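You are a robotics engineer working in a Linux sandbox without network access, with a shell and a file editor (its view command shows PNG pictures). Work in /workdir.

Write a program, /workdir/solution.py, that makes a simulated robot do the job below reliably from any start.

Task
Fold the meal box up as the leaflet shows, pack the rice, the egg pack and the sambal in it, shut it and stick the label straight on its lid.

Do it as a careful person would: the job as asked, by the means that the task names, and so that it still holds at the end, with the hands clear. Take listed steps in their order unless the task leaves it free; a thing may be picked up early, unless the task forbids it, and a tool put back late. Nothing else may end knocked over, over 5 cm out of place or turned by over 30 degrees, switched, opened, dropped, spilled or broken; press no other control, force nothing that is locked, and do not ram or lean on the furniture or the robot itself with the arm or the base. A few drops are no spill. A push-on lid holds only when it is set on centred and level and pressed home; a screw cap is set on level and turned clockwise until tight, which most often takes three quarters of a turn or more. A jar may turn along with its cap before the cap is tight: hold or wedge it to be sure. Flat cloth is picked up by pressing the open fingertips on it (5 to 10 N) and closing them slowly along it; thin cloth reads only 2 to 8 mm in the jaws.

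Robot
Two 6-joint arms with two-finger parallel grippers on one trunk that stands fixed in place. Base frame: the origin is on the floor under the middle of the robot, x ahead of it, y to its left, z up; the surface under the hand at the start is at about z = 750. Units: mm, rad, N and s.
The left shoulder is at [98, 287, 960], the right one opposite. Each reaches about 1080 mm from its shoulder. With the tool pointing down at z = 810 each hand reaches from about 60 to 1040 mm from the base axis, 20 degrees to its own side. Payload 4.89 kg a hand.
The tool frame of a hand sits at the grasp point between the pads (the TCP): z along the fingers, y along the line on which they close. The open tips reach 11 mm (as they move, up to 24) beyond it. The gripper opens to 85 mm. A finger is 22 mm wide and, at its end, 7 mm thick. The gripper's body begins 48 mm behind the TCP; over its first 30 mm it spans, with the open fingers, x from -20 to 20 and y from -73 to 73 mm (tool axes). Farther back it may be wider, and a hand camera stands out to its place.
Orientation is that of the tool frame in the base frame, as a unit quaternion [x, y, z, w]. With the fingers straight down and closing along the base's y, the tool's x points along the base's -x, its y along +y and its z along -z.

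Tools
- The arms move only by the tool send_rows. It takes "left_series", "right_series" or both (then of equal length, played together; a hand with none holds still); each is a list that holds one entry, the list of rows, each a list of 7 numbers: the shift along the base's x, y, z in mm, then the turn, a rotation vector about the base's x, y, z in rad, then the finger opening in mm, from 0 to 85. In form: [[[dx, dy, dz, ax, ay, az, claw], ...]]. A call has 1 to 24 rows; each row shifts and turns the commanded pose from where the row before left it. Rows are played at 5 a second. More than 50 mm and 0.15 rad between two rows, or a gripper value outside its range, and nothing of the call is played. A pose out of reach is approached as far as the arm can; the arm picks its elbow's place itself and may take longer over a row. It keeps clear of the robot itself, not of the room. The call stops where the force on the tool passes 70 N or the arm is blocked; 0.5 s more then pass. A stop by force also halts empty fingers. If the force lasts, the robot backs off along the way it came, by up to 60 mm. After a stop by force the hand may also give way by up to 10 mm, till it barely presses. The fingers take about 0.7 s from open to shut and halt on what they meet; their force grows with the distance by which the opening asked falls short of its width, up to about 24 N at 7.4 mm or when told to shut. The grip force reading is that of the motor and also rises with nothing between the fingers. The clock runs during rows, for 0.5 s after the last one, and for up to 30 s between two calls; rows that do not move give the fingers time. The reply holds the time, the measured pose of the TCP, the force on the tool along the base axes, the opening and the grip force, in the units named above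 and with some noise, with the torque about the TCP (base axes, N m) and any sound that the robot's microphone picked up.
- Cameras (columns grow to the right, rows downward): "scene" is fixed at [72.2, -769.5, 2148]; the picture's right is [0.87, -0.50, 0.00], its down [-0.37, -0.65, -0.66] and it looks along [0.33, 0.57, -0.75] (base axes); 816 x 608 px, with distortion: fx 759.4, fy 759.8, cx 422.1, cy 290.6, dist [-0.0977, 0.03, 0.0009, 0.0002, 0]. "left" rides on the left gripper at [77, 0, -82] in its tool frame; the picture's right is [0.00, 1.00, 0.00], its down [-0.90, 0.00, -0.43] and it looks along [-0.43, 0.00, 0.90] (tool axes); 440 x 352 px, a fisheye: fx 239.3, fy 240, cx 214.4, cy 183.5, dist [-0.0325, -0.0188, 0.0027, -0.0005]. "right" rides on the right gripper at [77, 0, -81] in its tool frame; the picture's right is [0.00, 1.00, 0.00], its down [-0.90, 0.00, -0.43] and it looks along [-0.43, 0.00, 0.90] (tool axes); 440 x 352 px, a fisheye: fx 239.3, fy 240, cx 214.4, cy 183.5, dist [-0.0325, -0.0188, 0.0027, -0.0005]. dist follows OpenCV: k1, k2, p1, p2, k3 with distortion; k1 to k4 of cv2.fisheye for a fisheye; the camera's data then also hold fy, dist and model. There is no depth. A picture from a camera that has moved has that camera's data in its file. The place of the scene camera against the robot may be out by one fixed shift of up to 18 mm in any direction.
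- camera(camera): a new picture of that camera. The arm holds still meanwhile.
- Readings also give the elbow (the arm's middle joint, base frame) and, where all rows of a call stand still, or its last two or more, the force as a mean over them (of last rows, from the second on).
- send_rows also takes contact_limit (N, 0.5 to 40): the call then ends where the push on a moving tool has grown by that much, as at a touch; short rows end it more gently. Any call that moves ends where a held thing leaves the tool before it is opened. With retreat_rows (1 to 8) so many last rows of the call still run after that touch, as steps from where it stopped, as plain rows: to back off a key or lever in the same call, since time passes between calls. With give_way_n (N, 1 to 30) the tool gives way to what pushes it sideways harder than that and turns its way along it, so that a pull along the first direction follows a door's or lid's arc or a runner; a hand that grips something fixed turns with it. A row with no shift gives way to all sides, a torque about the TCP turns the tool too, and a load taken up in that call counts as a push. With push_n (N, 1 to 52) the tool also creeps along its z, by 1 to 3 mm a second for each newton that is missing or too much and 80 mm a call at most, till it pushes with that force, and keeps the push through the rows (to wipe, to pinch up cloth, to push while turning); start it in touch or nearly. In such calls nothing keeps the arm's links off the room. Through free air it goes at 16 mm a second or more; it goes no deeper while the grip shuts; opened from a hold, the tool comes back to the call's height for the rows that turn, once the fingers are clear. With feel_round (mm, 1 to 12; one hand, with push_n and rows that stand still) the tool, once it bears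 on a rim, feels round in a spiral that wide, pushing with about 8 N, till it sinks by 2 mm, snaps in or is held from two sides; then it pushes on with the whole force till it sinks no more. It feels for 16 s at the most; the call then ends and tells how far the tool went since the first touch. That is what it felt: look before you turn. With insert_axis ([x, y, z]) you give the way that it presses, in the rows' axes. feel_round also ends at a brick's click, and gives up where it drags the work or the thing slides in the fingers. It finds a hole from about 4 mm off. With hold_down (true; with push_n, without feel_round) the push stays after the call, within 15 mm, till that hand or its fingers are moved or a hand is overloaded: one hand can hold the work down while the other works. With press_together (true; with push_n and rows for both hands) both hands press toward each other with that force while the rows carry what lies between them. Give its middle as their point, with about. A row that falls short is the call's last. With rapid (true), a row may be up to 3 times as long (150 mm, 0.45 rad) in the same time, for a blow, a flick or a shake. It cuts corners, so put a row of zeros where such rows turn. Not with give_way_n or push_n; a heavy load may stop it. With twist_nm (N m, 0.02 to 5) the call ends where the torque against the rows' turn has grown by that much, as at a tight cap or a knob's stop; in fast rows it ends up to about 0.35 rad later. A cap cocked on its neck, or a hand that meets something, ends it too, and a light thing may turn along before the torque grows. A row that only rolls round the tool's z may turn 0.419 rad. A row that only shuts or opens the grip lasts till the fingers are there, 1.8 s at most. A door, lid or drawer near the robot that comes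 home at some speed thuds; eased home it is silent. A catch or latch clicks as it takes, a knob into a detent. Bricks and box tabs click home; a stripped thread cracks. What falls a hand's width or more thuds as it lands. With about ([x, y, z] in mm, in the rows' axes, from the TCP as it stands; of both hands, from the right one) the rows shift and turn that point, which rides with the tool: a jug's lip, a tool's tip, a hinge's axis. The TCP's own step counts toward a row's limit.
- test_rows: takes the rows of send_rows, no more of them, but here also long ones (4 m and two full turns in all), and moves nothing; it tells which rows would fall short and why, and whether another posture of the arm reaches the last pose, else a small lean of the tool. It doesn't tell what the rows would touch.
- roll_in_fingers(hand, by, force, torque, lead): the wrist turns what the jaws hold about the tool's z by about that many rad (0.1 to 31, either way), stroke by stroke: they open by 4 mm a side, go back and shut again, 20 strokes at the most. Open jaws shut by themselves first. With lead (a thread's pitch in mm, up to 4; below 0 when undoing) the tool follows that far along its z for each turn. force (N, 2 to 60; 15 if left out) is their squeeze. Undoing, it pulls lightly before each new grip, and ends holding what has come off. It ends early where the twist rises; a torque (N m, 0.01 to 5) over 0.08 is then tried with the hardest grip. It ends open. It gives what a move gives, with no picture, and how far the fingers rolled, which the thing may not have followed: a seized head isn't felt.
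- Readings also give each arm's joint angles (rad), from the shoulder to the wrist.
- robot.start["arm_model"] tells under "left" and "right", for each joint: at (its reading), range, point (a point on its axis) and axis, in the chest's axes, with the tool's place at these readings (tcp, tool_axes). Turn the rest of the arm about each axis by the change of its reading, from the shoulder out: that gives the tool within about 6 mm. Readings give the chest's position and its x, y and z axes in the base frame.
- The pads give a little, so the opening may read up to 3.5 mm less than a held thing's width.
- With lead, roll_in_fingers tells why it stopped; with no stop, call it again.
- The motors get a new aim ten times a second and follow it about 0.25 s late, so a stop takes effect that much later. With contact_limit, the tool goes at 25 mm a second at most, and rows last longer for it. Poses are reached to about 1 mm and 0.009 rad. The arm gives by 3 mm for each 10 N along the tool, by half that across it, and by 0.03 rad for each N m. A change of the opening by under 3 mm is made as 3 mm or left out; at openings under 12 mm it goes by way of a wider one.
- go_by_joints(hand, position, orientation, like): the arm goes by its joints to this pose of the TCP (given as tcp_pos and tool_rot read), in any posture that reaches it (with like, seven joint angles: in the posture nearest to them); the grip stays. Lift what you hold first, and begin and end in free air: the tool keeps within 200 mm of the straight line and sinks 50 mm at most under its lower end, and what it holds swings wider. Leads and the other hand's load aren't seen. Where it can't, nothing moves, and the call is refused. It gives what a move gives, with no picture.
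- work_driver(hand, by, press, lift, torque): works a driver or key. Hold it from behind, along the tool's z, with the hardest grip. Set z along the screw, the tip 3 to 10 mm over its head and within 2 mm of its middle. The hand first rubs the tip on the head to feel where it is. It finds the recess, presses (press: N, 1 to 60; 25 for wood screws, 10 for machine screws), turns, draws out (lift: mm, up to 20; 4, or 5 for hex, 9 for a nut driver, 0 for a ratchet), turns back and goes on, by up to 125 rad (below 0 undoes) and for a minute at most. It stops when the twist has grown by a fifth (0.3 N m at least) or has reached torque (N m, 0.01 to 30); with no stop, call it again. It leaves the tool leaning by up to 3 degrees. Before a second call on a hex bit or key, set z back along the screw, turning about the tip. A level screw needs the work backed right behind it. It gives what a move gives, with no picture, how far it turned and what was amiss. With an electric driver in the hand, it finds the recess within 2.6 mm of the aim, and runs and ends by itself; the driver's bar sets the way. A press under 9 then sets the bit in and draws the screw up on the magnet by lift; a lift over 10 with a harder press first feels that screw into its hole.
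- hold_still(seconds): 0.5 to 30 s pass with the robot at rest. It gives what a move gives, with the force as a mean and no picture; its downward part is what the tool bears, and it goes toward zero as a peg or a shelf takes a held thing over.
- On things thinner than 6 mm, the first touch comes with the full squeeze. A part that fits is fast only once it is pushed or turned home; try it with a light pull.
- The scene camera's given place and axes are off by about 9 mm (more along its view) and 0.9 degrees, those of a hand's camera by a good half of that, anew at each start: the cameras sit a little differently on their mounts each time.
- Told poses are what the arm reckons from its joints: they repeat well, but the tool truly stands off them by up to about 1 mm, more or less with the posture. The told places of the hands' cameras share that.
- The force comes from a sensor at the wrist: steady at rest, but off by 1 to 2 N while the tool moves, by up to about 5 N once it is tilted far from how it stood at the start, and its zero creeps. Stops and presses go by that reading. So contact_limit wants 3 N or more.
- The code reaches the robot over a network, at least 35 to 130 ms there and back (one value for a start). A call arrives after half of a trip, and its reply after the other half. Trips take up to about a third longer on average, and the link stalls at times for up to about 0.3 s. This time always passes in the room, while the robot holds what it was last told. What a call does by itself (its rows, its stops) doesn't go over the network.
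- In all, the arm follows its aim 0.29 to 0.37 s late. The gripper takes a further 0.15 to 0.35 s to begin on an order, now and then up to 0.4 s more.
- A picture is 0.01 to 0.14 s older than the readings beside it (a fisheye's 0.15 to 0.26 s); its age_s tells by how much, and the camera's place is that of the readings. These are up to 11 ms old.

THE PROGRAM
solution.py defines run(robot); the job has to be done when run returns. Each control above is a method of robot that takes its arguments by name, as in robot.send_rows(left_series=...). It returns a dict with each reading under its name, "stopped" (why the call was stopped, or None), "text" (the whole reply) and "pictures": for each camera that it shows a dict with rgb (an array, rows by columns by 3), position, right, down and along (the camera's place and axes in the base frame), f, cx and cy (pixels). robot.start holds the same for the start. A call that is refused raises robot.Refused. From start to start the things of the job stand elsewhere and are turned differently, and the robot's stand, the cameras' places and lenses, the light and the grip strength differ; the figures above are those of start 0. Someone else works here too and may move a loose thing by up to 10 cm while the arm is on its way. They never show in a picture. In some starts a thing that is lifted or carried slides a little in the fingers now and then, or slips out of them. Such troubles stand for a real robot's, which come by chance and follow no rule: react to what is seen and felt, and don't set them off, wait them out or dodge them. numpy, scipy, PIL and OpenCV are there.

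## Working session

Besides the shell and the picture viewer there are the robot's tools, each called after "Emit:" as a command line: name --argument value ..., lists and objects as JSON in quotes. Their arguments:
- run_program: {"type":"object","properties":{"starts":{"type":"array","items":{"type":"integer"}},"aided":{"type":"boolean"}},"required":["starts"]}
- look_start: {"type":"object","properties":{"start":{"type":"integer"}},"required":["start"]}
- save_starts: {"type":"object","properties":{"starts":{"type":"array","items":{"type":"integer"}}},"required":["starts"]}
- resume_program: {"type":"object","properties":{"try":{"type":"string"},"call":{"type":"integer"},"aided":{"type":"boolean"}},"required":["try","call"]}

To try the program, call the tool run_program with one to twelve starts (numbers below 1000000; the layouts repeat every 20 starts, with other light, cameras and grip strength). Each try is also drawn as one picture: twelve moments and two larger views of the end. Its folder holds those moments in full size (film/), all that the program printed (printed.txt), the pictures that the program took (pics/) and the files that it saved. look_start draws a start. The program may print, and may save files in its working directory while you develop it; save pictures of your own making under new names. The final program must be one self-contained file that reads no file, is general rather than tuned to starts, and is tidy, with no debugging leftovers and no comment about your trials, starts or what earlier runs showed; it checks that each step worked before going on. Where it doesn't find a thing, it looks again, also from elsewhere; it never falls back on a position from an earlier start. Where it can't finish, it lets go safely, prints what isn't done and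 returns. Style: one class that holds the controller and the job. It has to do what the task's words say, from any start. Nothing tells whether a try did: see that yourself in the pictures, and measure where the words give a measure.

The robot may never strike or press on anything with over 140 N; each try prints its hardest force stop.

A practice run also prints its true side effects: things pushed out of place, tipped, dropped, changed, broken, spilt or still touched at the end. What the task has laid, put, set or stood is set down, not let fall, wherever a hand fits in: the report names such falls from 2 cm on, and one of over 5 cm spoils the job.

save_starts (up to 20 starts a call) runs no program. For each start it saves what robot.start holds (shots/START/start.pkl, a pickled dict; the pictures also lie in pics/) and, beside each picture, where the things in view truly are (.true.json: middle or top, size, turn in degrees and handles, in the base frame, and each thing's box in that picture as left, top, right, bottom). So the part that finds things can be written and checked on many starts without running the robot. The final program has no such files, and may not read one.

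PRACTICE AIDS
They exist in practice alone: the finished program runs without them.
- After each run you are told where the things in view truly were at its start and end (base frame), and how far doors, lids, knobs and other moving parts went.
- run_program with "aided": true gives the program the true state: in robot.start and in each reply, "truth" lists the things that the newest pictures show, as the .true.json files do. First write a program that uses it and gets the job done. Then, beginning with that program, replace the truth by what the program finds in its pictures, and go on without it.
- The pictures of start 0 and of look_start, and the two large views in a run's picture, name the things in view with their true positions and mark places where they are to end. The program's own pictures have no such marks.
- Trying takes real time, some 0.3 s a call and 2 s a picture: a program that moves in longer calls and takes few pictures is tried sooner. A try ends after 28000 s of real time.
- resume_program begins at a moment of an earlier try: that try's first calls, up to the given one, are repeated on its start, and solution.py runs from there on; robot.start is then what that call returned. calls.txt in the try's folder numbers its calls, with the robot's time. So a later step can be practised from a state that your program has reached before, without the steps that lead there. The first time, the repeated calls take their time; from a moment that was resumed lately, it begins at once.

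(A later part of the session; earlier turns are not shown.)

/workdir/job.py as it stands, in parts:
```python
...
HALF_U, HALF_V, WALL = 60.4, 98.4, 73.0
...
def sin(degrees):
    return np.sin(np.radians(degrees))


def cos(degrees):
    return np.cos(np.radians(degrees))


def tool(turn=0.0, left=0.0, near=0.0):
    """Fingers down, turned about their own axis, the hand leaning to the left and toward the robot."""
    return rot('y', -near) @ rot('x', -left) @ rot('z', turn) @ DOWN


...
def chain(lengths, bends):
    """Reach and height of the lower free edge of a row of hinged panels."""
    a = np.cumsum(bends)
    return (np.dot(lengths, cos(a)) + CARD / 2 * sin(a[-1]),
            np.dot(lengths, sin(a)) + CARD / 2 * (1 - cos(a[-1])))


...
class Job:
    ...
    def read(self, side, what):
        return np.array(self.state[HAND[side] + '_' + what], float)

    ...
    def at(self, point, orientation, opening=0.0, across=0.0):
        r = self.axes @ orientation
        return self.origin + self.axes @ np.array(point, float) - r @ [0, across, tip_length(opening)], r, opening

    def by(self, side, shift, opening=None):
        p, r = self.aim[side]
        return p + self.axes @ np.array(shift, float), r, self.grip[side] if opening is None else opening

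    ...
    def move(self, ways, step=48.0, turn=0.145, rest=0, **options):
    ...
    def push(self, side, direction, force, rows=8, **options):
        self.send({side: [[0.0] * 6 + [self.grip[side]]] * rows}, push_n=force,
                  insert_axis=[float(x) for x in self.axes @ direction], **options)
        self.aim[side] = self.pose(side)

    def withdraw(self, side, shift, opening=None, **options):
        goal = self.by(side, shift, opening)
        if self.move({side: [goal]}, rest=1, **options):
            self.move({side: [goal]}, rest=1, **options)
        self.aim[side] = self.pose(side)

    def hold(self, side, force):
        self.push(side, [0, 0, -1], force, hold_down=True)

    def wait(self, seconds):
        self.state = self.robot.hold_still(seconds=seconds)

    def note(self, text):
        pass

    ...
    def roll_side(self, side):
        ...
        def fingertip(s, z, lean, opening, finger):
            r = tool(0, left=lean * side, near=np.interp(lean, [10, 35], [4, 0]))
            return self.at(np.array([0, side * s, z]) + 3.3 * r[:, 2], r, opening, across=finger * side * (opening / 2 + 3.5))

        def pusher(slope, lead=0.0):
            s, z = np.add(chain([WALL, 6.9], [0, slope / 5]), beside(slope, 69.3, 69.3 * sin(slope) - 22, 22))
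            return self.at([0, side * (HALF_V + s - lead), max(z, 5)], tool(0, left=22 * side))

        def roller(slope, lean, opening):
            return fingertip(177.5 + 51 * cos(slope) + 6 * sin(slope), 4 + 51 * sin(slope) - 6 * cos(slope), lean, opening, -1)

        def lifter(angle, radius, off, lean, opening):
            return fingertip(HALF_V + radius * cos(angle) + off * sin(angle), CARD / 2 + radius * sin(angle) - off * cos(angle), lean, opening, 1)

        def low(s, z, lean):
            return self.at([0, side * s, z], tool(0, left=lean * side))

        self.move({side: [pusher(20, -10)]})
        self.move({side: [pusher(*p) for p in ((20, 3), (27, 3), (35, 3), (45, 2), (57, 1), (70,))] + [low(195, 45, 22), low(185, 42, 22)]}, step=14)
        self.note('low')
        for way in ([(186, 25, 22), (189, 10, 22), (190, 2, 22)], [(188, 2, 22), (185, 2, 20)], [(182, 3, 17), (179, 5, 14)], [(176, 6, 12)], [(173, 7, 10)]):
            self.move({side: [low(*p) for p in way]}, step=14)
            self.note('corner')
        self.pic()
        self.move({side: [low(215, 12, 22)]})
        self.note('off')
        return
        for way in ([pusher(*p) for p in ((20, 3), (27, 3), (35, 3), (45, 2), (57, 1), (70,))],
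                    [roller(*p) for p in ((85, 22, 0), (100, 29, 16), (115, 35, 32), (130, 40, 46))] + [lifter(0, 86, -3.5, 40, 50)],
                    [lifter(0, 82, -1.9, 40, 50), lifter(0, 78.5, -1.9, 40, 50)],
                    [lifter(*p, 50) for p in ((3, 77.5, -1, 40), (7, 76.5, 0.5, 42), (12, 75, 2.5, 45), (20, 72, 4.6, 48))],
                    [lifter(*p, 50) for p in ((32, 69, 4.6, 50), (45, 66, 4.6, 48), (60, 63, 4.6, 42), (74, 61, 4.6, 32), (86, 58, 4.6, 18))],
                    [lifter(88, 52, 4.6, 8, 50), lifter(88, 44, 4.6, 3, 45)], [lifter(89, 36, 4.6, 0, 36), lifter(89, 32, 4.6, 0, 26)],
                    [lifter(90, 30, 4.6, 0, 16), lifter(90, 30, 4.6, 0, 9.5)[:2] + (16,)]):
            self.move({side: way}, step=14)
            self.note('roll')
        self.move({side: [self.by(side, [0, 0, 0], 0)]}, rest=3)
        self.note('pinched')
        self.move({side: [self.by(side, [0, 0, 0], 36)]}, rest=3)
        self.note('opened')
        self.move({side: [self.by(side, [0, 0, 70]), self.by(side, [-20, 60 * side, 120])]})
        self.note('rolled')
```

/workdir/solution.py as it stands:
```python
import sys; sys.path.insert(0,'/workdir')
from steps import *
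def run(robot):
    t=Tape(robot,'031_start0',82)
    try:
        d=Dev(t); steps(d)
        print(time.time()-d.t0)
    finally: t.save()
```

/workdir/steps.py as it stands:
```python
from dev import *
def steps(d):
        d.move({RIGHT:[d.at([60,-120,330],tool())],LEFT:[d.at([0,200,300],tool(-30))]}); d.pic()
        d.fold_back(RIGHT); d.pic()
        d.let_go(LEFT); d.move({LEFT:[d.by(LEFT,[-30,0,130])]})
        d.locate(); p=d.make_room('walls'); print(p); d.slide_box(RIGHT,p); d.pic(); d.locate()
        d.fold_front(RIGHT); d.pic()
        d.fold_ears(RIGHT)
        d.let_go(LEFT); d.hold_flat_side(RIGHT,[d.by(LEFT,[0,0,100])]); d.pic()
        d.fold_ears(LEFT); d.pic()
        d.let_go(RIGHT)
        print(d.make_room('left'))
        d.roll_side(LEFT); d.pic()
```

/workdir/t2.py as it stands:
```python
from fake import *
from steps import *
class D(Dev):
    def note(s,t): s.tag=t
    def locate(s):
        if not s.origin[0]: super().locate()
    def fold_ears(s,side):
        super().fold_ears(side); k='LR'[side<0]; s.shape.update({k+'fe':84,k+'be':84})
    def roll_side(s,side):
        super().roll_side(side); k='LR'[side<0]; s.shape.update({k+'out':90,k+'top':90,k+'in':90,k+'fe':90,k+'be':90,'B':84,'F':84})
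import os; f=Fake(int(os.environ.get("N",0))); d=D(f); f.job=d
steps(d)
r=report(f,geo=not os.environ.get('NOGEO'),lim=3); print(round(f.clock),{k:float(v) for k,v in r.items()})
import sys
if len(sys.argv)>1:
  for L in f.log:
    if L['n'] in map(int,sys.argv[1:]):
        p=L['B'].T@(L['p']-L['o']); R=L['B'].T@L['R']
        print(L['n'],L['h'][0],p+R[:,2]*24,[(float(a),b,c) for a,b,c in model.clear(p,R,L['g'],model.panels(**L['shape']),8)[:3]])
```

```bash
cd /workdir; python - <<'E'
s=open('job.py').read()
i=s.index('        def low(s, z, lean)'); j=s.index("        for way in ([pusher(*p) for p in ((20, 3), (27, 3), (35, 3), (45, 2), (57, 1), (70,))],")
s=s[:i]+"        self.move({side: [pusher(20, -10)]})\n"+s[j:]
i=s.index("                    [lifter(88, 52, 4.6, 8, 50)")
s=s[:i].rstrip().rstrip(',')+'''):
            self.move({side: way}, step=14)
            self.note('roll')

        def astride(u, z, near, opening):
            return self.at([u, side * (101 - max(opening, 9.5) / 2), z], tool(0, near=near), opening)

        for way in ([lifter(88, 52, 4.6, 8, 50), astride(8, 42, 12, 46)], [astride(14, 34, 18, 40)], [astride(20, 26, 22, 34)]):
            self.move({side: way}, step=14, rest=1)
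            self.note('down')
        self.push(side, [0, 0, -1], 15, rows=10)
        self.note('palm')
        self.push(side, [0, 0, -1], 30, rows=10)
        self.note('palm')
        self.pic()
        for g in (24, 15, 0):
            self.move({side: [self.by(side, [0, side * (self.grip[side] - max(g, 9.5)) / 2, -4 * (g == 24)], g)]}, rest=2)
            self.note('close')
        self.push(side, [0, 0, -1], 30, rows=6)
        self.note('palm')
        self.withdraw(side, [0, 0, 12], 30)
        self.note('opened')
        self.move({side: [self.by(side, [-10, 0, 80]), self.by(side, [-20, 60 * side, 130])]})
        self.note('rolled')
'''
open('job.py','w').write(s)
E
sed -i "s/Tape(robot,'031_start0',82)/Tape(robot,'031_start0',88)/" solution.py; python t2.py
```

```text
[510.  60. -10.]
[530.  50.   0.]
196 {(28, 'back done', 'r', 'foll+/tuck'): 1.0, (29, 'tuck held', 'r', 'foll+/tuck'): -0.4, (54, 'at ear', 'r', 'foll+/Rfe'): -0.9, (54, 'at ear', 'r', 'link+/Rfe'): -0.3, (54, 'at ear', 'r', 'coup+/Rfe'): -0.4, (54, 'at ear', 'r', 'link-/Rfe'): 2.9, (68, 'at ear', 'l', 'foll-/Lfe'): -0.9, (68, 'at ear', 'l', 'link-/Lfe'): -0.3, (68, 'at ear', 'l', 'coup-/Lfe'): -0.4, (68, 'at ear', 'l', 'link+/Lfe'): 2.9, (88, 'down', 'l', 'link+/Lfe'): 1.8, (89, 'down', 'l', 'link+/Lfe'): 1.2, (90, 'palm', 'l', 'link+/Lfe'): 0.5, (92, 'palm', 'l', 'link+/Lfe'): 0.6, (92, 'palm', 'l', 'link+/Lbe'): 1.5, (93, 'close', 'l', 'link+/Lfe'): 0.9, (93, 'close', 'l', 'link+/Lbe'): 1.2, (94, 'close', 'l', 'link+/Lfe'): -0.9, (94, 'close', 'l', 'foll+/Lbe'): -0.8, (94, 'close', 'l', 'foll+/Lfe'): -0.8, (94, 'close', 'l', 'link+/Lbe'): -0.1, (95, 'close', 'l', 'link+/Lfe'): -1.3, (95, 'close', 'l', 'foll+/Lfe'): -0.8, (95, 'close', 'l', 'foll+/Lbe'): -0.7, (95, 'close', 'l', 'link+/Lbe'):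 -0.1}
```

Emit:
resume_program --try "031_start0" --call 88 --aided true

```text
start 0: the program ran to its end; ended at 230 s after 13 calls; force stops 0; side effects: meal is still touched; picture: runs/034_start0/film.png
truly, at the start (base frame, mm): meal box middle [505.0, 119.0, 751.0], turned -92.0 degrees; rice middle [712.0, 333.0, 768.0], turned 15.0 degrees; meal box inside top [509.0, 119.0, 753.0], turned -92.0 degrees; egg pack middle [690.0, 415.0, 768.0], turned 15.0 degrees; sambal middle [670.0, 493.0, 767.0], turned 15.0 degrees; label middle [673.0, -202.0, 825.0], turned -94.0 degrees; meal box right back ear middle [596.0, -6.0, 751.0], turned to 0.0 degrees (shut 90.0, open 0.0); meal box right outer wall middle [500.0, -16.0, 751.0], turned to -0.0 degrees (shut 90.0, open 0.0); meal box right wall top middle [499.0, -56.0, 751.0], turned to 0.0 degrees (shut 90.0, open 0.0); meal box right inner wall middle [498.0, -95.0, 751.0], turned to 0.0 degrees (shut 90.0, open 0.0); meal board middle [689.0, 420.0, 765.0], turned 15.0 degrees; meal box right lid wing middle [693.0, -2.0, 751.0], turned to 0.0 degrees (shut 90.0, open 0.0); meal box left inner wall middle [512.0, 333.0, 751.0], turned to 0.0 degrees (shut 90.0, open 0.0); meal box back wall middle [602.0, 116.0, 751.0], turned to -0.0 degrees (shut 90.0, open 0.0); meal box right front ear middle [405.0, 0.0, 751.0], turned to -0.0 degrees (shut 90.0, open 0.0); meal box left wall top middle [511.0, 294.0, 751.0], turned to 0.0 degrees (shut 90.0, open 0.0)
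truly, at the end (base frame, mm): meal box middle [517.0, 62.0, 751.0], turned -100.0 degrees; rice middle [712.0, 333.0, 768.0], turned 15.0 degrees; meal box inside top [521.0, 61.0, 753.0], turned -100.0 degrees; egg pack middle [690.0, 415.0, 768.0], turned 15.0 degrees; sambal middle [670.0, 493.0, 767.0], turned 15.0 degrees; label middle [673.0, -202.0, 825.0], turned -94.0 degrees; meal box front wall middle [452.0, 73.0, 787.0], turned to 81.1 degrees (shut 90.0, open 0.0); meal box right front ear middle [462.0, -27.0, 790.0], turned to 87.1 degrees (shut 90.0, open 0.0); meal box right back ear middle [539.0, -40.0, 790.0], turned to 86.1 degrees (shut 90.0, open 0.0); meal box back wall middle [582.0, 51.0, 788.0], turned to 81.1 degrees (shut 90.0, open 0.0); meal box left inner wall middle [536.0, 175.0, 832.0], turned to 73.4 degrees (shut 90.0, open 0.0); meal box left lid wing middle [614.0, 161.0, 882.0], turned to -0.0 degrees (shut 90.0, open 0.0); meal box left wall top middle [541.0, 205.0, 812.0], turned to 26.8 degrees (shut 90.0, open 0.0); meal box right outer wall middle [494.0, -71.0, 752.0], turned to 0.1 degrees (shut 90.0, open 0.0); meal box left front ear middle [494.0, 163.0, 790.0], turned to 86.7 degrees (shut 90.0, open 0.0); meal box left back ear middle [572.0, 151.0, 790.0], turned to 85.8 degrees (shut 90.0, open 0.0)
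truly, parts that move: meal box right back ear turns from 90 (shut) to 0 (open) degrees: 0 at the start, 0 to 86.1 on the way, 86.1 at the end; meal box right outer wall turns from 90 (shut) to 0 (open) degrees: -0 at the start, -0 to 0.1 on the way, 0.1 at the end; meal box right wall top turns from 90 (shut) to 0 (open) degrees: 0 at the start, 0 to 0 on the way, 0 at the end; meal box right inner wall turns from 90 (shut) to 0 (open) degrees: 0 at the start, 0 to 0 on the way, 0 at the end; meal box right lid wing turns from 90 (shut) to 0 (open) degrees: 0 at the start, 0 to 0 on the way, 0 at the end; meal box left inner wall turns from 90 (shut) to 0 (open) degrees: 0 at the start, 0 to 137.8 on the way, 73.4 at the end; meal box back wall turns from 90 (shut) to 0 (open) degrees: -0 at the start, -0 to 81.1 on the way, 81.1 at the end; meal box right front ear turns from 90 (shut) to 0 (open) degrees: -0 at the start, -0 to 87.1 on the way, 87.1 at the end
[510.  60. -10.]
None
roll #88 t=209.0 |l [-0.9 78.3 65. ] F[0.3 0.1 2.4] w50 | Ltop=4 Lin=100 Lout=87 Lfe=89 Lbe=88
down #89 t=211.7 |l [7.1 77.3 43.3] F[-0.6 -1.5 1.6] w46 | Lin=125 Ltop=8 Lout=90 Lbe=90 Lfe=90
down #90 t=212.8 |l [12.5 79.1 36.7] F[-4.7 -5. 6.8] w42 |r [-5.4 -28.6 4.1] F[-2.7 -3.8 27.5] w0 | Lin=122 Ltop=19
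down #91 t=214.1 |l [16.1 81.3 32.1] F[-12.7 -7.1 16.9] w38 |r [-4.6 -27.8 4.1] F[-0.5 -2.7 28.1] w0 | Lin=118 Ltop=29 B=77 box[1. 0.2 0. ] yaw-1 tilt0
palm #92 t=216.8 |l [17.6 82.7 29.3] F[-8.4 -2.6 13.3] w36 | Lin=114 Ltop=37 box[0.8 1.1 0. ] yaw-1 tilt0
palm #93 t=219.5 |l [20.3 83.3 20.6] F[-2.9 1.4 26.1] w37 | Lbe=92 Ltop=42 Lfe=92 B=78 box[0.8 1.1 0. ] yaw-1 tilt0
close #95 t=220.9 |l [20.9 85.1 17.4] F[-2.1 -5.8 31.1] w35 | Lbe=90 Ltop=44 Lfe=89 F=79 box[0.8 1.1 0. ] yaw-1 tilt0
close #96 t=222.9 |l [20.9 87.2 16.4] F[0.1 -17.1 28.4] w33 | Ltop=47 B=79 box[0.8 1.1 0. ] yaw-1 tilt0
close #97 t=224.9 |l [20.5 90. 15.7] F[-2.1 -16.3 23.5] w27 |r [-4.3 -27. 4. ] F[0.6 1.3 26.8] w0 | Lin=115 Ltop=50 box[1.7 2.3 0. ] yaw-1 tilt0
palm #98 t=227.5 |l [20.5 93.6 15.3] F[-2.8 -8.2 33. ] w17 | Lin=120 Ltop=53 F=81 B=81 box[1.7 2.3 0. ] yaw-1 tilt0
opened #99 t=228.7 |l [20.7 94.1 17.1] F[2.5 -7.9 4.5] w30 | Lin=119 Ltop=48 box[1.7 2.3 0. ] yaw-1 tilt0
rolled #100 t=230.2 |l [0. 156.2 145. ] F[-0.5 -0.9 -0.7] w30 | Lin=73 Ltop=27 Lfe=87 Lbe=86 lid=2 box[1.7 2.3 0. ] yaw-1 tilt0
64.43128705024719
```

```bash
cd /workdir; ls runs/034_start0/pics runs/034_start0/film; python - <<'E'
import cv2,glob
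f=sorted(glob.glob('/workdir/runs/034_start0/pics/*scene.png'))
ims=[cv2.resize(cv2.imread(x)[220:460,300:560],None,fx=2.5,fy=2.5,interpolation=cv2.INTER_CUBIC) for x in f[:2]]
import numpy as np
cv2.imwrite('/workdir/v/a.png',np.hstack(ims))
E
```

```text
runs/034_start0/film:
00_197s.png
01_197s.png
02_209s.png
03_209s.png
04_209s.png
05_220s.png
06_220s.png
07_230s.png
08_230s.png
09_230s.png
10_230s.png
11_230s.png

runs/034_start0/pics:
126_scene.json
126_scene.png
133_scene.json
133_scene.png
```

View /workdir/runs/034_start0/film.png

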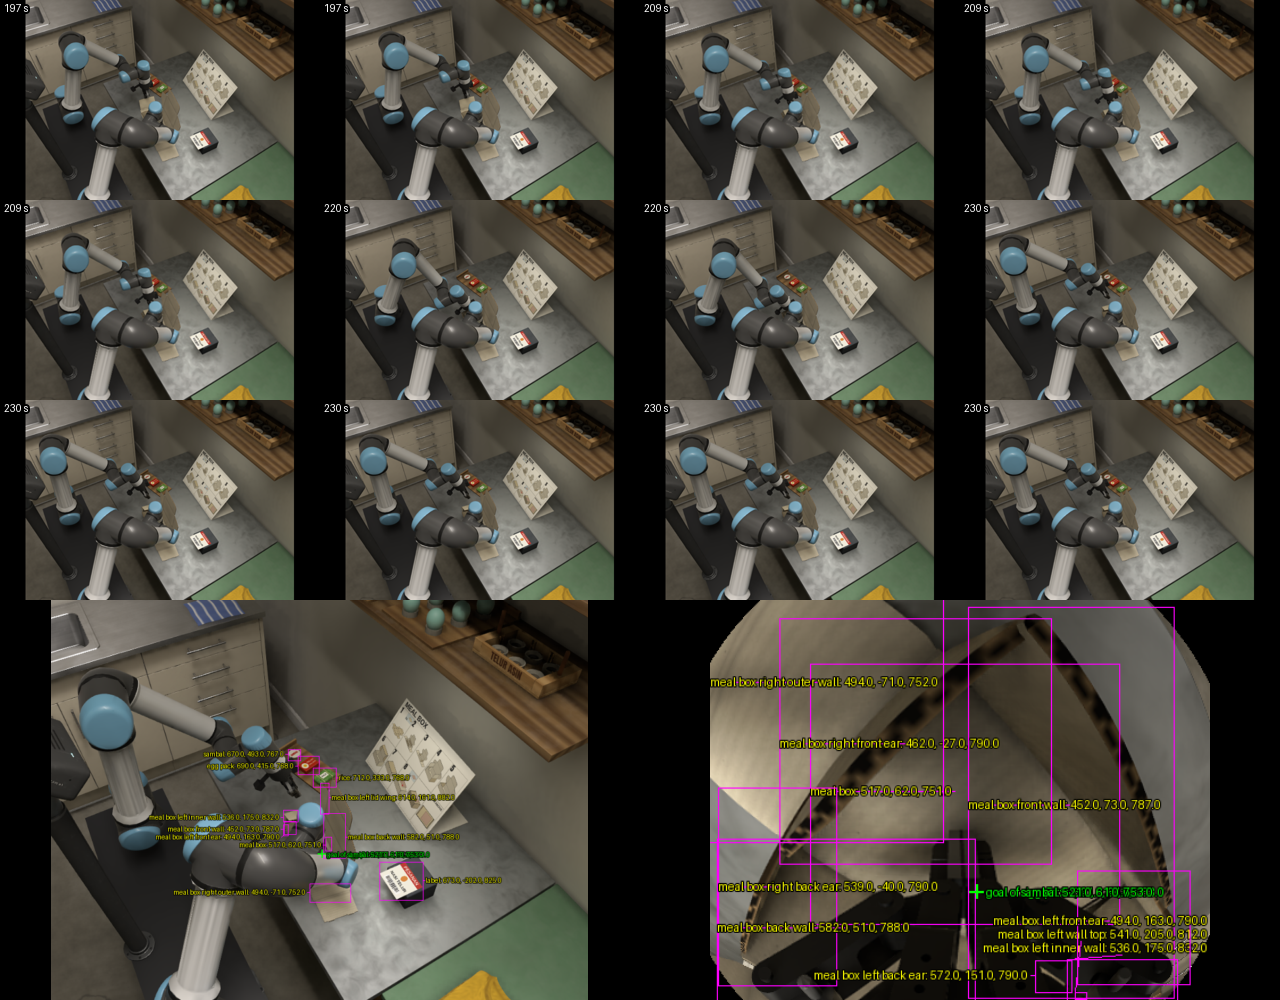

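```bash
cd /workdir; python - <<'E'
s=open('job.py').read()
s=s.replace('''        self.move({side: [pusher(20, -10)]})
''','''        def pad(s, z, lean, opening):
            return self.at([0, side * s, z], tool(0, left=lean * side), opening, across=side * opening / 2)

        def under_flap(slope, depth, gap=0.0, lean=28, opening=50):
            s, z = chain([WALL, 6.9, 69.3], [0, slope / 5, slope * 0.8])
            return pad(HALF_V + s + gap - depth * sin(lean), z - depth * cos(lean), lean, opening)

        self.hold(-side, 42)
        self.move({side: [under_flap(50, -10, 45), under_flap(20, 19, 12)]}, rest=2)
        self.move({side: [under_flap(*p) for p in ((20, 19), (27, 19), (35, 19), (45, 21), (54, 26))]}, step=12)
        self.note('pushed')
        self.move({side: [pad(196, 20, 28, 36), pad(187, 5, 28, 24), pad(183, 2.5, 28, 24)]}, step=12)
        self.note('low')
        for way in ([(179, 2.5, 25), (176, 2.5, 21)], [(173, 3, 16)], [(170, 4.5, 11)], [(167, 6, 6)], [(164, 7, 3)]):
            self.move({side: [pad(*p, 24) for p in way]}, step=14, turn=0.05)
            self.note('corner')
        self.wait(2)
        self.note('corner')
        self.move({side: [pad(185, 12, 10, 50), pad(210, 90, 15, 50)]})
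        self.note('off')
        return
''')
open('job.py','w').write(s)
E
sed -i "s/Tape(robot,'031_start0',88)/Tape(robot,'031_start0',82)/" solution.py; python t2.py
```

```text
[510.  60. -10.]
[530.  50.   0.]
185 {(28, 'back done', 'r', 'foll+/tuck'): 1.0, (29, 'tuck held', 'r', 'foll+/tuck'): -0.4, (54, 'at ear', 'r', 'foll+/Rfe'): -0.9, (54, 'at ear', 'r', 'link+/Rfe'): -0.3, (54, 'at ear', 'r', 'coup+/Rfe'): -0.4, (54, 'at ear', 'r', 'link-/Rfe'): 2.9, (68, 'at ear', 'l', 'foll-/Lfe'): -0.9, (68, 'at ear', 'l', 'link-/Lfe'): -0.3, (68, 'at ear', 'l', 'coup-/Lfe'): -0.4, (68, 'at ear', 'l', 'link+/Lfe'): 2.9}
```

Emit:
resume_program --try "031_start0" --call 82 --aided true

```text
start 0: the program ran to its end; ended at 218 s after 12 calls; force stops 0; side effects: meal is still touched; picture: runs/035_start0/film.png
truly, at the start (base frame, mm): meal box middle [505.0, 119.0, 751.0], turned -92.0 degrees; rice middle [712.0, 333.0, 768.0], turned 15.0 degrees; meal box inside top [509.0, 119.0, 753.0], turned -92.0 degrees; egg pack middle [690.0, 415.0, 768.0], turned 15.0 degrees; sambal middle [670.0, 493.0, 767.0], turned 15.0 degrees; label middle [673.0, -202.0, 825.0], turned -94.0 degrees; meal box right back ear middle [596.0, -6.0, 751.0], turned to 0.0 degrees (shut 90.0, open 0.0); meal box right outer wall middle [500.0, -16.0, 751.0], turned to -0.0 degrees (shut 90.0, open 0.0); meal box right wall top middle [499.0, -56.0, 751.0], turned to 0.0 degrees (shut 90.0, open 0.0); meal box right inner wall middle [498.0, -95.0, 751.0], turned to 0.0 degrees (shut 90.0, open 0.0); meal board middle [689.0, 420.0, 765.0], turned 15.0 degrees; meal box right lid wing middle [693.0, -2.0, 751.0], turned to 0.0 degrees (shut 90.0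, open 0.0); meal box left inner wall middle [512.0, 333.0, 751.0], turned to 0.0 degrees (shut 90.0, open 0.0); meal box back wall middle [602.0, 116.0, 751.0], turned to -0.0 degrees (shut 90.0, open 0.0); meal box right front ear middle [405.0, 0.0, 751.0], turned to -0.0 degrees (shut 90.0, open 0.0); meal box left wall top middle [511.0, 294.0, 751.0], turned to 0.0 degrees (shut 90.0, open 0.0)
truly, at the end (base frame, mm): meal box middle [515.0, 59.0, 751.0], turned -99.0 degrees; rice middle [712.0, 333.0, 768.0], turned 15.0 degrees; meal box inside top [519.0, 59.0, 753.0], turned -99.0 degrees; egg pack middle [690.0, 415.0, 768.0], turned 15.0 degrees; sambal middle [670.0, 493.0, 767.0], turned 15.0 degrees; label middle [673.0, -202.0, 825.0], turned -94.0 degrees; meal box front wall middle [448.0, 71.0, 787.0], turned to 77.6 degrees (shut 90.0, open 0.0); meal box right front ear middle [459.0, -29.0, 792.0], turned to 87.1 degrees (shut 90.0, open 0.0); meal box left inner wall middle [546.0, 247.0, 791.0], turned to 24.0 degrees (shut 90.0, open 0.0); meal box right back ear middle [542.0, -43.0, 792.0], turned to 86.1 degrees (shut 90.0, open 0.0); meal box back wall middle [584.0, 48.0, 787.0], turned to 75.7 degrees (shut 90.0, open 0.0); meal box right outer wall middle [493.0, -74.0, 752.0], turned to 0.0 degrees (shut 90.0, open 0.0); meal box left wall top middle [544.0, 231.0, 755.0], turned to 43.3 degrees (shut 90.0, open 0.0); meal box left lid wing middle [624.0, 157.0, 880.0], turned to -0.0 degrees (shut 90.0, open 0.0); meal box left front ear middle [490.0, 161.0, 792.0], turned to 86.7 degrees (shut 90.0, open 0.0); meal box left outer wall middle [537.0, 193.0, 752.0], turned to 0.7 degrees (shut 90.0, open 0.0)
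truly, parts that move: meal box right back ear turns from 90 (shut) to 0 (open) degrees: 0 at the start, 0 to 86.1 on the way, 86.1 at the end; meal box right outer wall turns from 90 (shut) to 0 (open) degrees: -0 at the start, -0 to -0 on the way, 0 at the end; meal box right wall top turns from 90 (shut) to 0 (open) degrees: 0 at the start, 0 to 0 on the way, 0 at the end; meal box right inner wall turns from 90 (shut) to 0 (open) degrees: 0 at the start, 0 to 0 on the way, 0 at the end; meal box right lid wing turns from 90 (shut) to 0 (open) degrees: 0 at the start, 0 to 0 on the way, 0 at the end; meal box left inner wall turns from 90 (shut) to 0 (open) degrees: 0 at the start, 0 to 63.4 on the way, 24 at the end; meal box back wall turns from 90 (shut) to 0 (open) degrees: -0 at the start, -0 to 75.7 on the way, 75.7 at the end; meal box right front ear turns from 90 (shut) to 0 (open) degrees: -0 at the start, -0 to 87.1 on the way, 87.1 at the end
[510.  60. -10.]
None
side lifted #82 t=198.0 |l [-3.2 257. 51.8] F[0. -0.9 0.3] w0 | Lin=20 Ltop=-1
pushed #85 t=205.0 |l [-0.2 185.8 47.3] F[-0.7 0.8 2. ] w50 |r [-5.6 -28.8 3.9] F[-6.6 -7.1 41.4] w0 | Lin=37 Ltop=7 Lout=6
low #86 t=206.7 |l [0.2 173. 8.7] F[-0.4 0.8 2.9] w24 | Lin=46 Ltop=10 Lout=4
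corner #87 t=208.3 |l [-0.4 166.7 7.7] F[0. 7.6 2.9] w25 | Lin=57 Ltop=13 Lout=1
corner #88 t=209.5 |l [-0.2 165.4 7.5] F[-0. 12.9 2.3] w26 | Lin=61 Ltop=14
corner #89 t=211.3 |l [0.2 164.4 8.1] F[0.2 18.5 2.8] w28 | Lin=63 Ltop=17 Lout=3
corner #90 t=212.4 |l [0.7 162.9 8.6] F[1.9 21.8 2.9] w29 | Lin=56 Ltop=30
corner #91 t=213.5 |l [0.7 158.4 8.7] F[0.2 19.7 1.1] w29 |r [-5.2 -29.1 3.9] F[-5.2 -8.8 42.1] w0 | Lin=11 Ltop=79 Lout=1
corner #92 t=216.1 |l [0.7 157.8 8.7] F[2.4 18.1 1.5] w28 | Lin=7 Ltop=84
off #93 t=217.5 |l [-0.7 185.1 96.4] F[-1. -1. 0.7] w50 | Lin=24 Ltop=43
61.335659980773926
```

```bash
cd /workdir; python - <<'E'
s=open('job.py').read()
i=s.index("        self.move({side: [pad(185, 12, 10, 50)"); j=s.index("                    [lifter(0, 82, -1.9, 40, 50), lifter(0, 78.5")
s=s[:i]+'''        self.move({side: [pad(180, 12, 8, 30), pad(196, 45, 18, 30), pad(218, 84, 22, 30), pad(252, 80, 22, 24), roller(62, 22, 24)]})
        self.note('off')
        for way in ([roller(*p) for p in ((72, 22, 24), (85, 25, 24), (100, 29, 30), (115, 35, 38), (130, 40, 46))] + [lifter(0, 86, -3.5, 40, 50)],
'''+s[j:]
s=s.replace("return fingertip(177.5 + 51 * cos(slope) + 6 * sin(slope), 4 + 51 * sin(slope) - 6 * cos(slope), lean, opening, -1)","return fingertip(175 + 51 * cos(slope) + 7 * sin(slope), 7 + 51 * sin(slope) - 7 * cos(slope), lean, opening, -1)")
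i=s.index("        for way in ([lifter(88, 52, 4.6, 8, 50), astride"); j=s.index("        self.withdraw(side, [0, 0, 12], 30)")
s=s[:i]+'''        for way in ([lifter(88, 52, 4.6, 8, 50), astride(8, 42, 12, 46)], [astride(14, 34, 18, 38)], [astride(18, 30, 22, 28)], [astride(20, 28, 22, 16)],
                    [astride(20, 28, 22, 0)]):
            self.move({side: way}, step=14, rest=1)
            self.note('down')
        self.push(side, [0, 0, -1], 15, rows=10)
        self.note('palm')
        self.push(side, [0, 0, -1], 30, rows=10)
        self.note('palm')
'''+s[j:]
open('job.py','w').write(s)
E
sed -i "s/Tape(robot,'031_start0',82)/Tape(robot,'035_start0',92)/" solution.py; python t2.py
```

```text
[510.  60. -10.]
[530.  50.   0.]
207 {(28, 'back done', 'r', 'foll+/tuck'): 1.0, (29, 'tuck held', 'r', 'foll+/tuck'): -0.4, (54, 'at ear', 'r', 'foll+/Rfe'): -0.9, (54, 'at ear', 'r', 'link+/Rfe'): -0.3, (54, 'at ear', 'r', 'coup+/Rfe'): -0.4, (54, 'at ear', 'r', 'link-/Rfe'): 2.9, (68, 'at ear', 'l', 'foll-/Lfe'): -0.9, (68, 'at ear', 'l', 'link-/Lfe'): -0.3, (68, 'at ear', 'l', 'coup-/Lfe'): -0.4, (68, 'at ear', 'l', 'link+/Lfe'): 2.9, (97, 'down', 'l', 'link+/Lfe'): 2.4, (98, 'down', 'l', 'link+/Lfe'): 1.7, (99, 'down', 'l', 'link+/Lfe'): 0.4, (99, 'down', 'l', 'foll+/Lfe'): 1.5, (100, 'down', 'l', 'link+/Lfe'): 0.2, (100, 'down', 'l', 'foll+/Lfe'): 0.6, (101, 'palm', 'l', 'foll+/Lfe'): -0.8, (101, 'palm', 'l', 'link+/Lfe'): -0.0, (101, 'palm', 'l', 'foll+/Lbe'): 1.2}
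```

Emit:
resume_program --try "035_start0" --call 92 --aided true

```text
start 0: the program ran to its end; ended at 244 s after 15 calls; force stops 0; side effects: meal is still touched; picture: runs/036_start0/film.png
truly, at the start (base frame, mm): meal box middle [505.0, 119.0, 751.0], turned -92.0 degrees; rice middle [712.0, 333.0, 768.0], turned 15.0 degrees; meal box inside top [509.0, 119.0, 753.0], turned -92.0 degrees; egg pack middle [690.0, 415.0, 768.0], turned 15.0 degrees; sambal middle [670.0, 493.0, 767.0], turned 15.0 degrees; label middle [673.0, -202.0, 825.0], turned -94.0 degrees; meal box right back ear middle [596.0, -6.0, 751.0], turned to 0.0 degrees (shut 90.0, open 0.0); meal box right outer wall middle [500.0, -16.0, 751.0], turned to -0.0 degrees (shut 90.0, open 0.0); meal box right wall top middle [499.0, -56.0, 751.0], turned to 0.0 degrees (shut 90.0, open 0.0); meal box right inner wall middle [498.0, -95.0, 751.0], turned to 0.0 degrees (shut 90.0, open 0.0); meal board middle [689.0, 420.0, 765.0], turned 15.0 degrees; meal box right lid wing middle [693.0, -2.0, 751.0], turned to 0.0 degrees (shut 90.0, open 0.0); meal box left inner wall middle [512.0, 333.0, 751.0], turned to 0.0 degrees (shut 90.0, open 0.0); meal box back wall middle [602.0, 116.0, 751.0], turned to -0.0 degrees (shut 90.0, open 0.0); meal box right front ear middle [405.0, 0.0, 751.0], turned to -0.0 degrees (shut 90.0, open 0.0); meal box left wall top middle [511.0, 294.0, 751.0], turned to 0.0 degrees (shut 90.0, open 0.0)
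truly, at the end (base frame, mm): meal box middle [518.0, 62.0, 751.0], turned -100.0 degrees; rice middle [712.0, 333.0, 768.0], turned 15.0 degrees; meal box inside top [522.0, 61.0, 753.0], turned -100.0 degrees; egg pack middle [690.0, 415.0, 768.0], turned 15.0 degrees; sambal middle [670.0, 493.0, 767.0], turned 15.0 degrees; label middle [673.0, -202.0, 825.0], turned -94.0 degrees; meal box front wall middle [455.0, 73.0, 788.0], turned to 85.8 degrees (shut 90.0, open 0.0); meal box right front ear middle [466.0, -27.0, 789.0], turned to 87.1 degrees (shut 90.0, open 0.0); meal box right back ear middle [539.0, -40.0, 790.0], turned to 86.1 degrees (shut 90.0, open 0.0); meal box back wall middle [583.0, 50.0, 788.0], turned to 81.4 degrees (shut 90.0, open 0.0); meal box left inner wall middle [539.0, 185.0, 839.0], turned to 33.3 degrees (shut 90.0, open 0.0); meal box right outer wall middle [494.0, -71.0, 752.0], turned to 0.5 degrees (shut 90.0, open 0.0); meal box left lid wing middle [616.0, 161.0, 882.0], turned to -1.4 degrees (shut 90.0, open 0.0); meal box left wall top middle [543.0, 208.0, 808.0], turned to 50.4 degrees (shut 90.0, open 0.0); meal box left front ear middle [499.0, 163.0, 789.0], turned to 86.7 degrees (shut 90.0, open 0.0); meal box left back ear middle [572.0, 149.0, 790.0], turned to 87.7 degrees (shut 90.0, open 0.0)
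truly, parts that move: meal box right back ear turns from 90 (shut) to 0 (open) degrees: 0 at the start, 0 to 86.1 on the way, 86.1 at the end; meal box right outer wall turns from 90 (shut) to 0 (open) degrees: -0 at the start, -0 to 0.6 on the way, 0.5 at the end; meal box right wall top turns from 90 (shut) to 0 (open) degrees: 0 at the start, 0 to 0 on the way, 0 at the end; meal box right inner wall turns from 90 (shut) to 0 (open) degrees: 0 at the start, 0 to 0 on the way, 0 at the end; meal box right lid wing turns from 90 (shut) to 0 (open) degrees: 0 at the start, 0 to 0 on the way, 0 at the end; meal box left inner wall turns from 90 (shut) to 0 (open) degrees: 0 at the start, 0 to 63.5 on the way, 33.3 at the end; meal box back wall turns from 90 (shut) to 0 (open) degrees: -0 at the start, -0 to 87.3 on the way, 81.4 at the end; meal box right front ear turns from 90 (shut) to 0 (open) degrees: -0 at the start, -0 to 87.1 on the way, 87.1 at the end
[510.  60. -10.]
None
corner #92 t=216.1 |l [0.7 157.8 8.7] F[2.4 18.1 1.5] w28 | Lin=7 Ltop=84
off #93 t=218.6 |l [-0.6 217.8 40.1] F[-0.4 -0.5 1.3] w24 | Lin=24 Ltop=44
roll #94 t=220.7 |l [-0.6 160.4 20.8] F[0.4 0.7 3.9] w50 | Lin=51 Ltop=87
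roll #95 t=221.9 |l [-0.7 152.9 19.5] F[-0.3 1.2 3.4] w50 | Ltop=95 Lout=3
roll #96 t=224.3 |l [-0.1 150.1 41.9] F[-3.8 9.4 4.2] w52 |r [-4.9 -29.1 3.8] F[-3.7 -8.5 41.8] w0 | Lin=38 Ltop=84 Lout=16
     >> ['stopped in row 7 (left hand): the held thing left the tool; the commanded pose is now the measured one']
roll #97 t=226.3 |l [-0.2 108.6 69.8] F[-0.8 0.7 1.3] w50 | Ltop=64 Lin=34 Lout=62
down #98 t=229.1 |l [8.5 78.1 46.8] F[-0.5 1.9 8.8] w60 |r [-3.7 -27.4 3.9] F[-1.9 -3.7 42.6] w0 | Lin=49 Ltop=55 Lout=89 Lfe=89 Lbe=145 F=86 B=87 Lwing=-1 box[1.8 1.3 0. ] yaw-1 tilt0
down #99 t=230.9 |l [15.3 81.2 38.2] F[3.6 -2. 6. ] w61 | Lin=45 Ltop=59 Lout=87 Lbe=138 B=85 box[1.8 1.3 0. ] yaw-1 tilt0
     >> ['stopped in row 2 (left hand): the held thing left the tool; the commanded pose is now the measured one']
down #100 t=232.3 |l [18.8 82.8 38. ] F[-3.4 -4.4 6.4] w63 | Lin=47 Ltop=58 Lout=86 Lbe=135 box[1.8 1.3 0. ] yaw-1 tilt0
     >> ['stopped in row 2 (left hand): the held thing left the tool; the commanded pose is now the measured one']
down #101 t=233.7 |l [20.6 87.8 36.8] F[-4.7 -4.5 6.9] w68 | Ltop=55 Lin=50 Lout=84 Lbe=129 B=82 box[1.8 1.3 0. ] yaw-1 tilt0
down #102 t=235.5 |l [21.4 93.2 35.6] F[-1.9 -11.6 23.1] w74 |r [-3.7 -27.1 3.9] F[-1.4 -2.6 41.1] w0 | Ltop=48 Lout=83 Lin=59 Lbe=124 B=82 box[2.8 1.5 0. ] yaw-1 tilt0
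palm #103 t=238.2 |l [21. 94.7 36.1] F[-1.7 -7.9 14.8] w74 | Lbe=122 Lfe=88 box[2.8 1.5 0. ] yaw-1 tilt0
palm #104 t=240.9 |l [21.4 92. 33.4] F[-1.1 -15.7 29.6] w73 | Lout=84 Ltop=44 Lin=64 Lbe=126 B=84 box[2.7 2.4 0. ] yaw-1 tilt0
opened #105 t=242.1 |l [20.5 95.3 37.6] F[-0.4 -6.7 11. ] w72 | Ltop=49 Lout=82 Lin=58 Lbe=121 B=83 box[2.7 2.4 0. ] yaw-1 tilt0
rolled #106 t=244.3 |l [-0.1 158.1 162. ] F[0.4 -1. -0.8] w30 |r [-3.5 -26.9 3.9] F[-1.4 -0.4 41.6] w0 | B=81 Lin=33 Ltop=50 Lfe=87 Lbe=88 lid=2 box[2.7 2.4 0. ] yaw-1 tilt0
88.56056308746338
```

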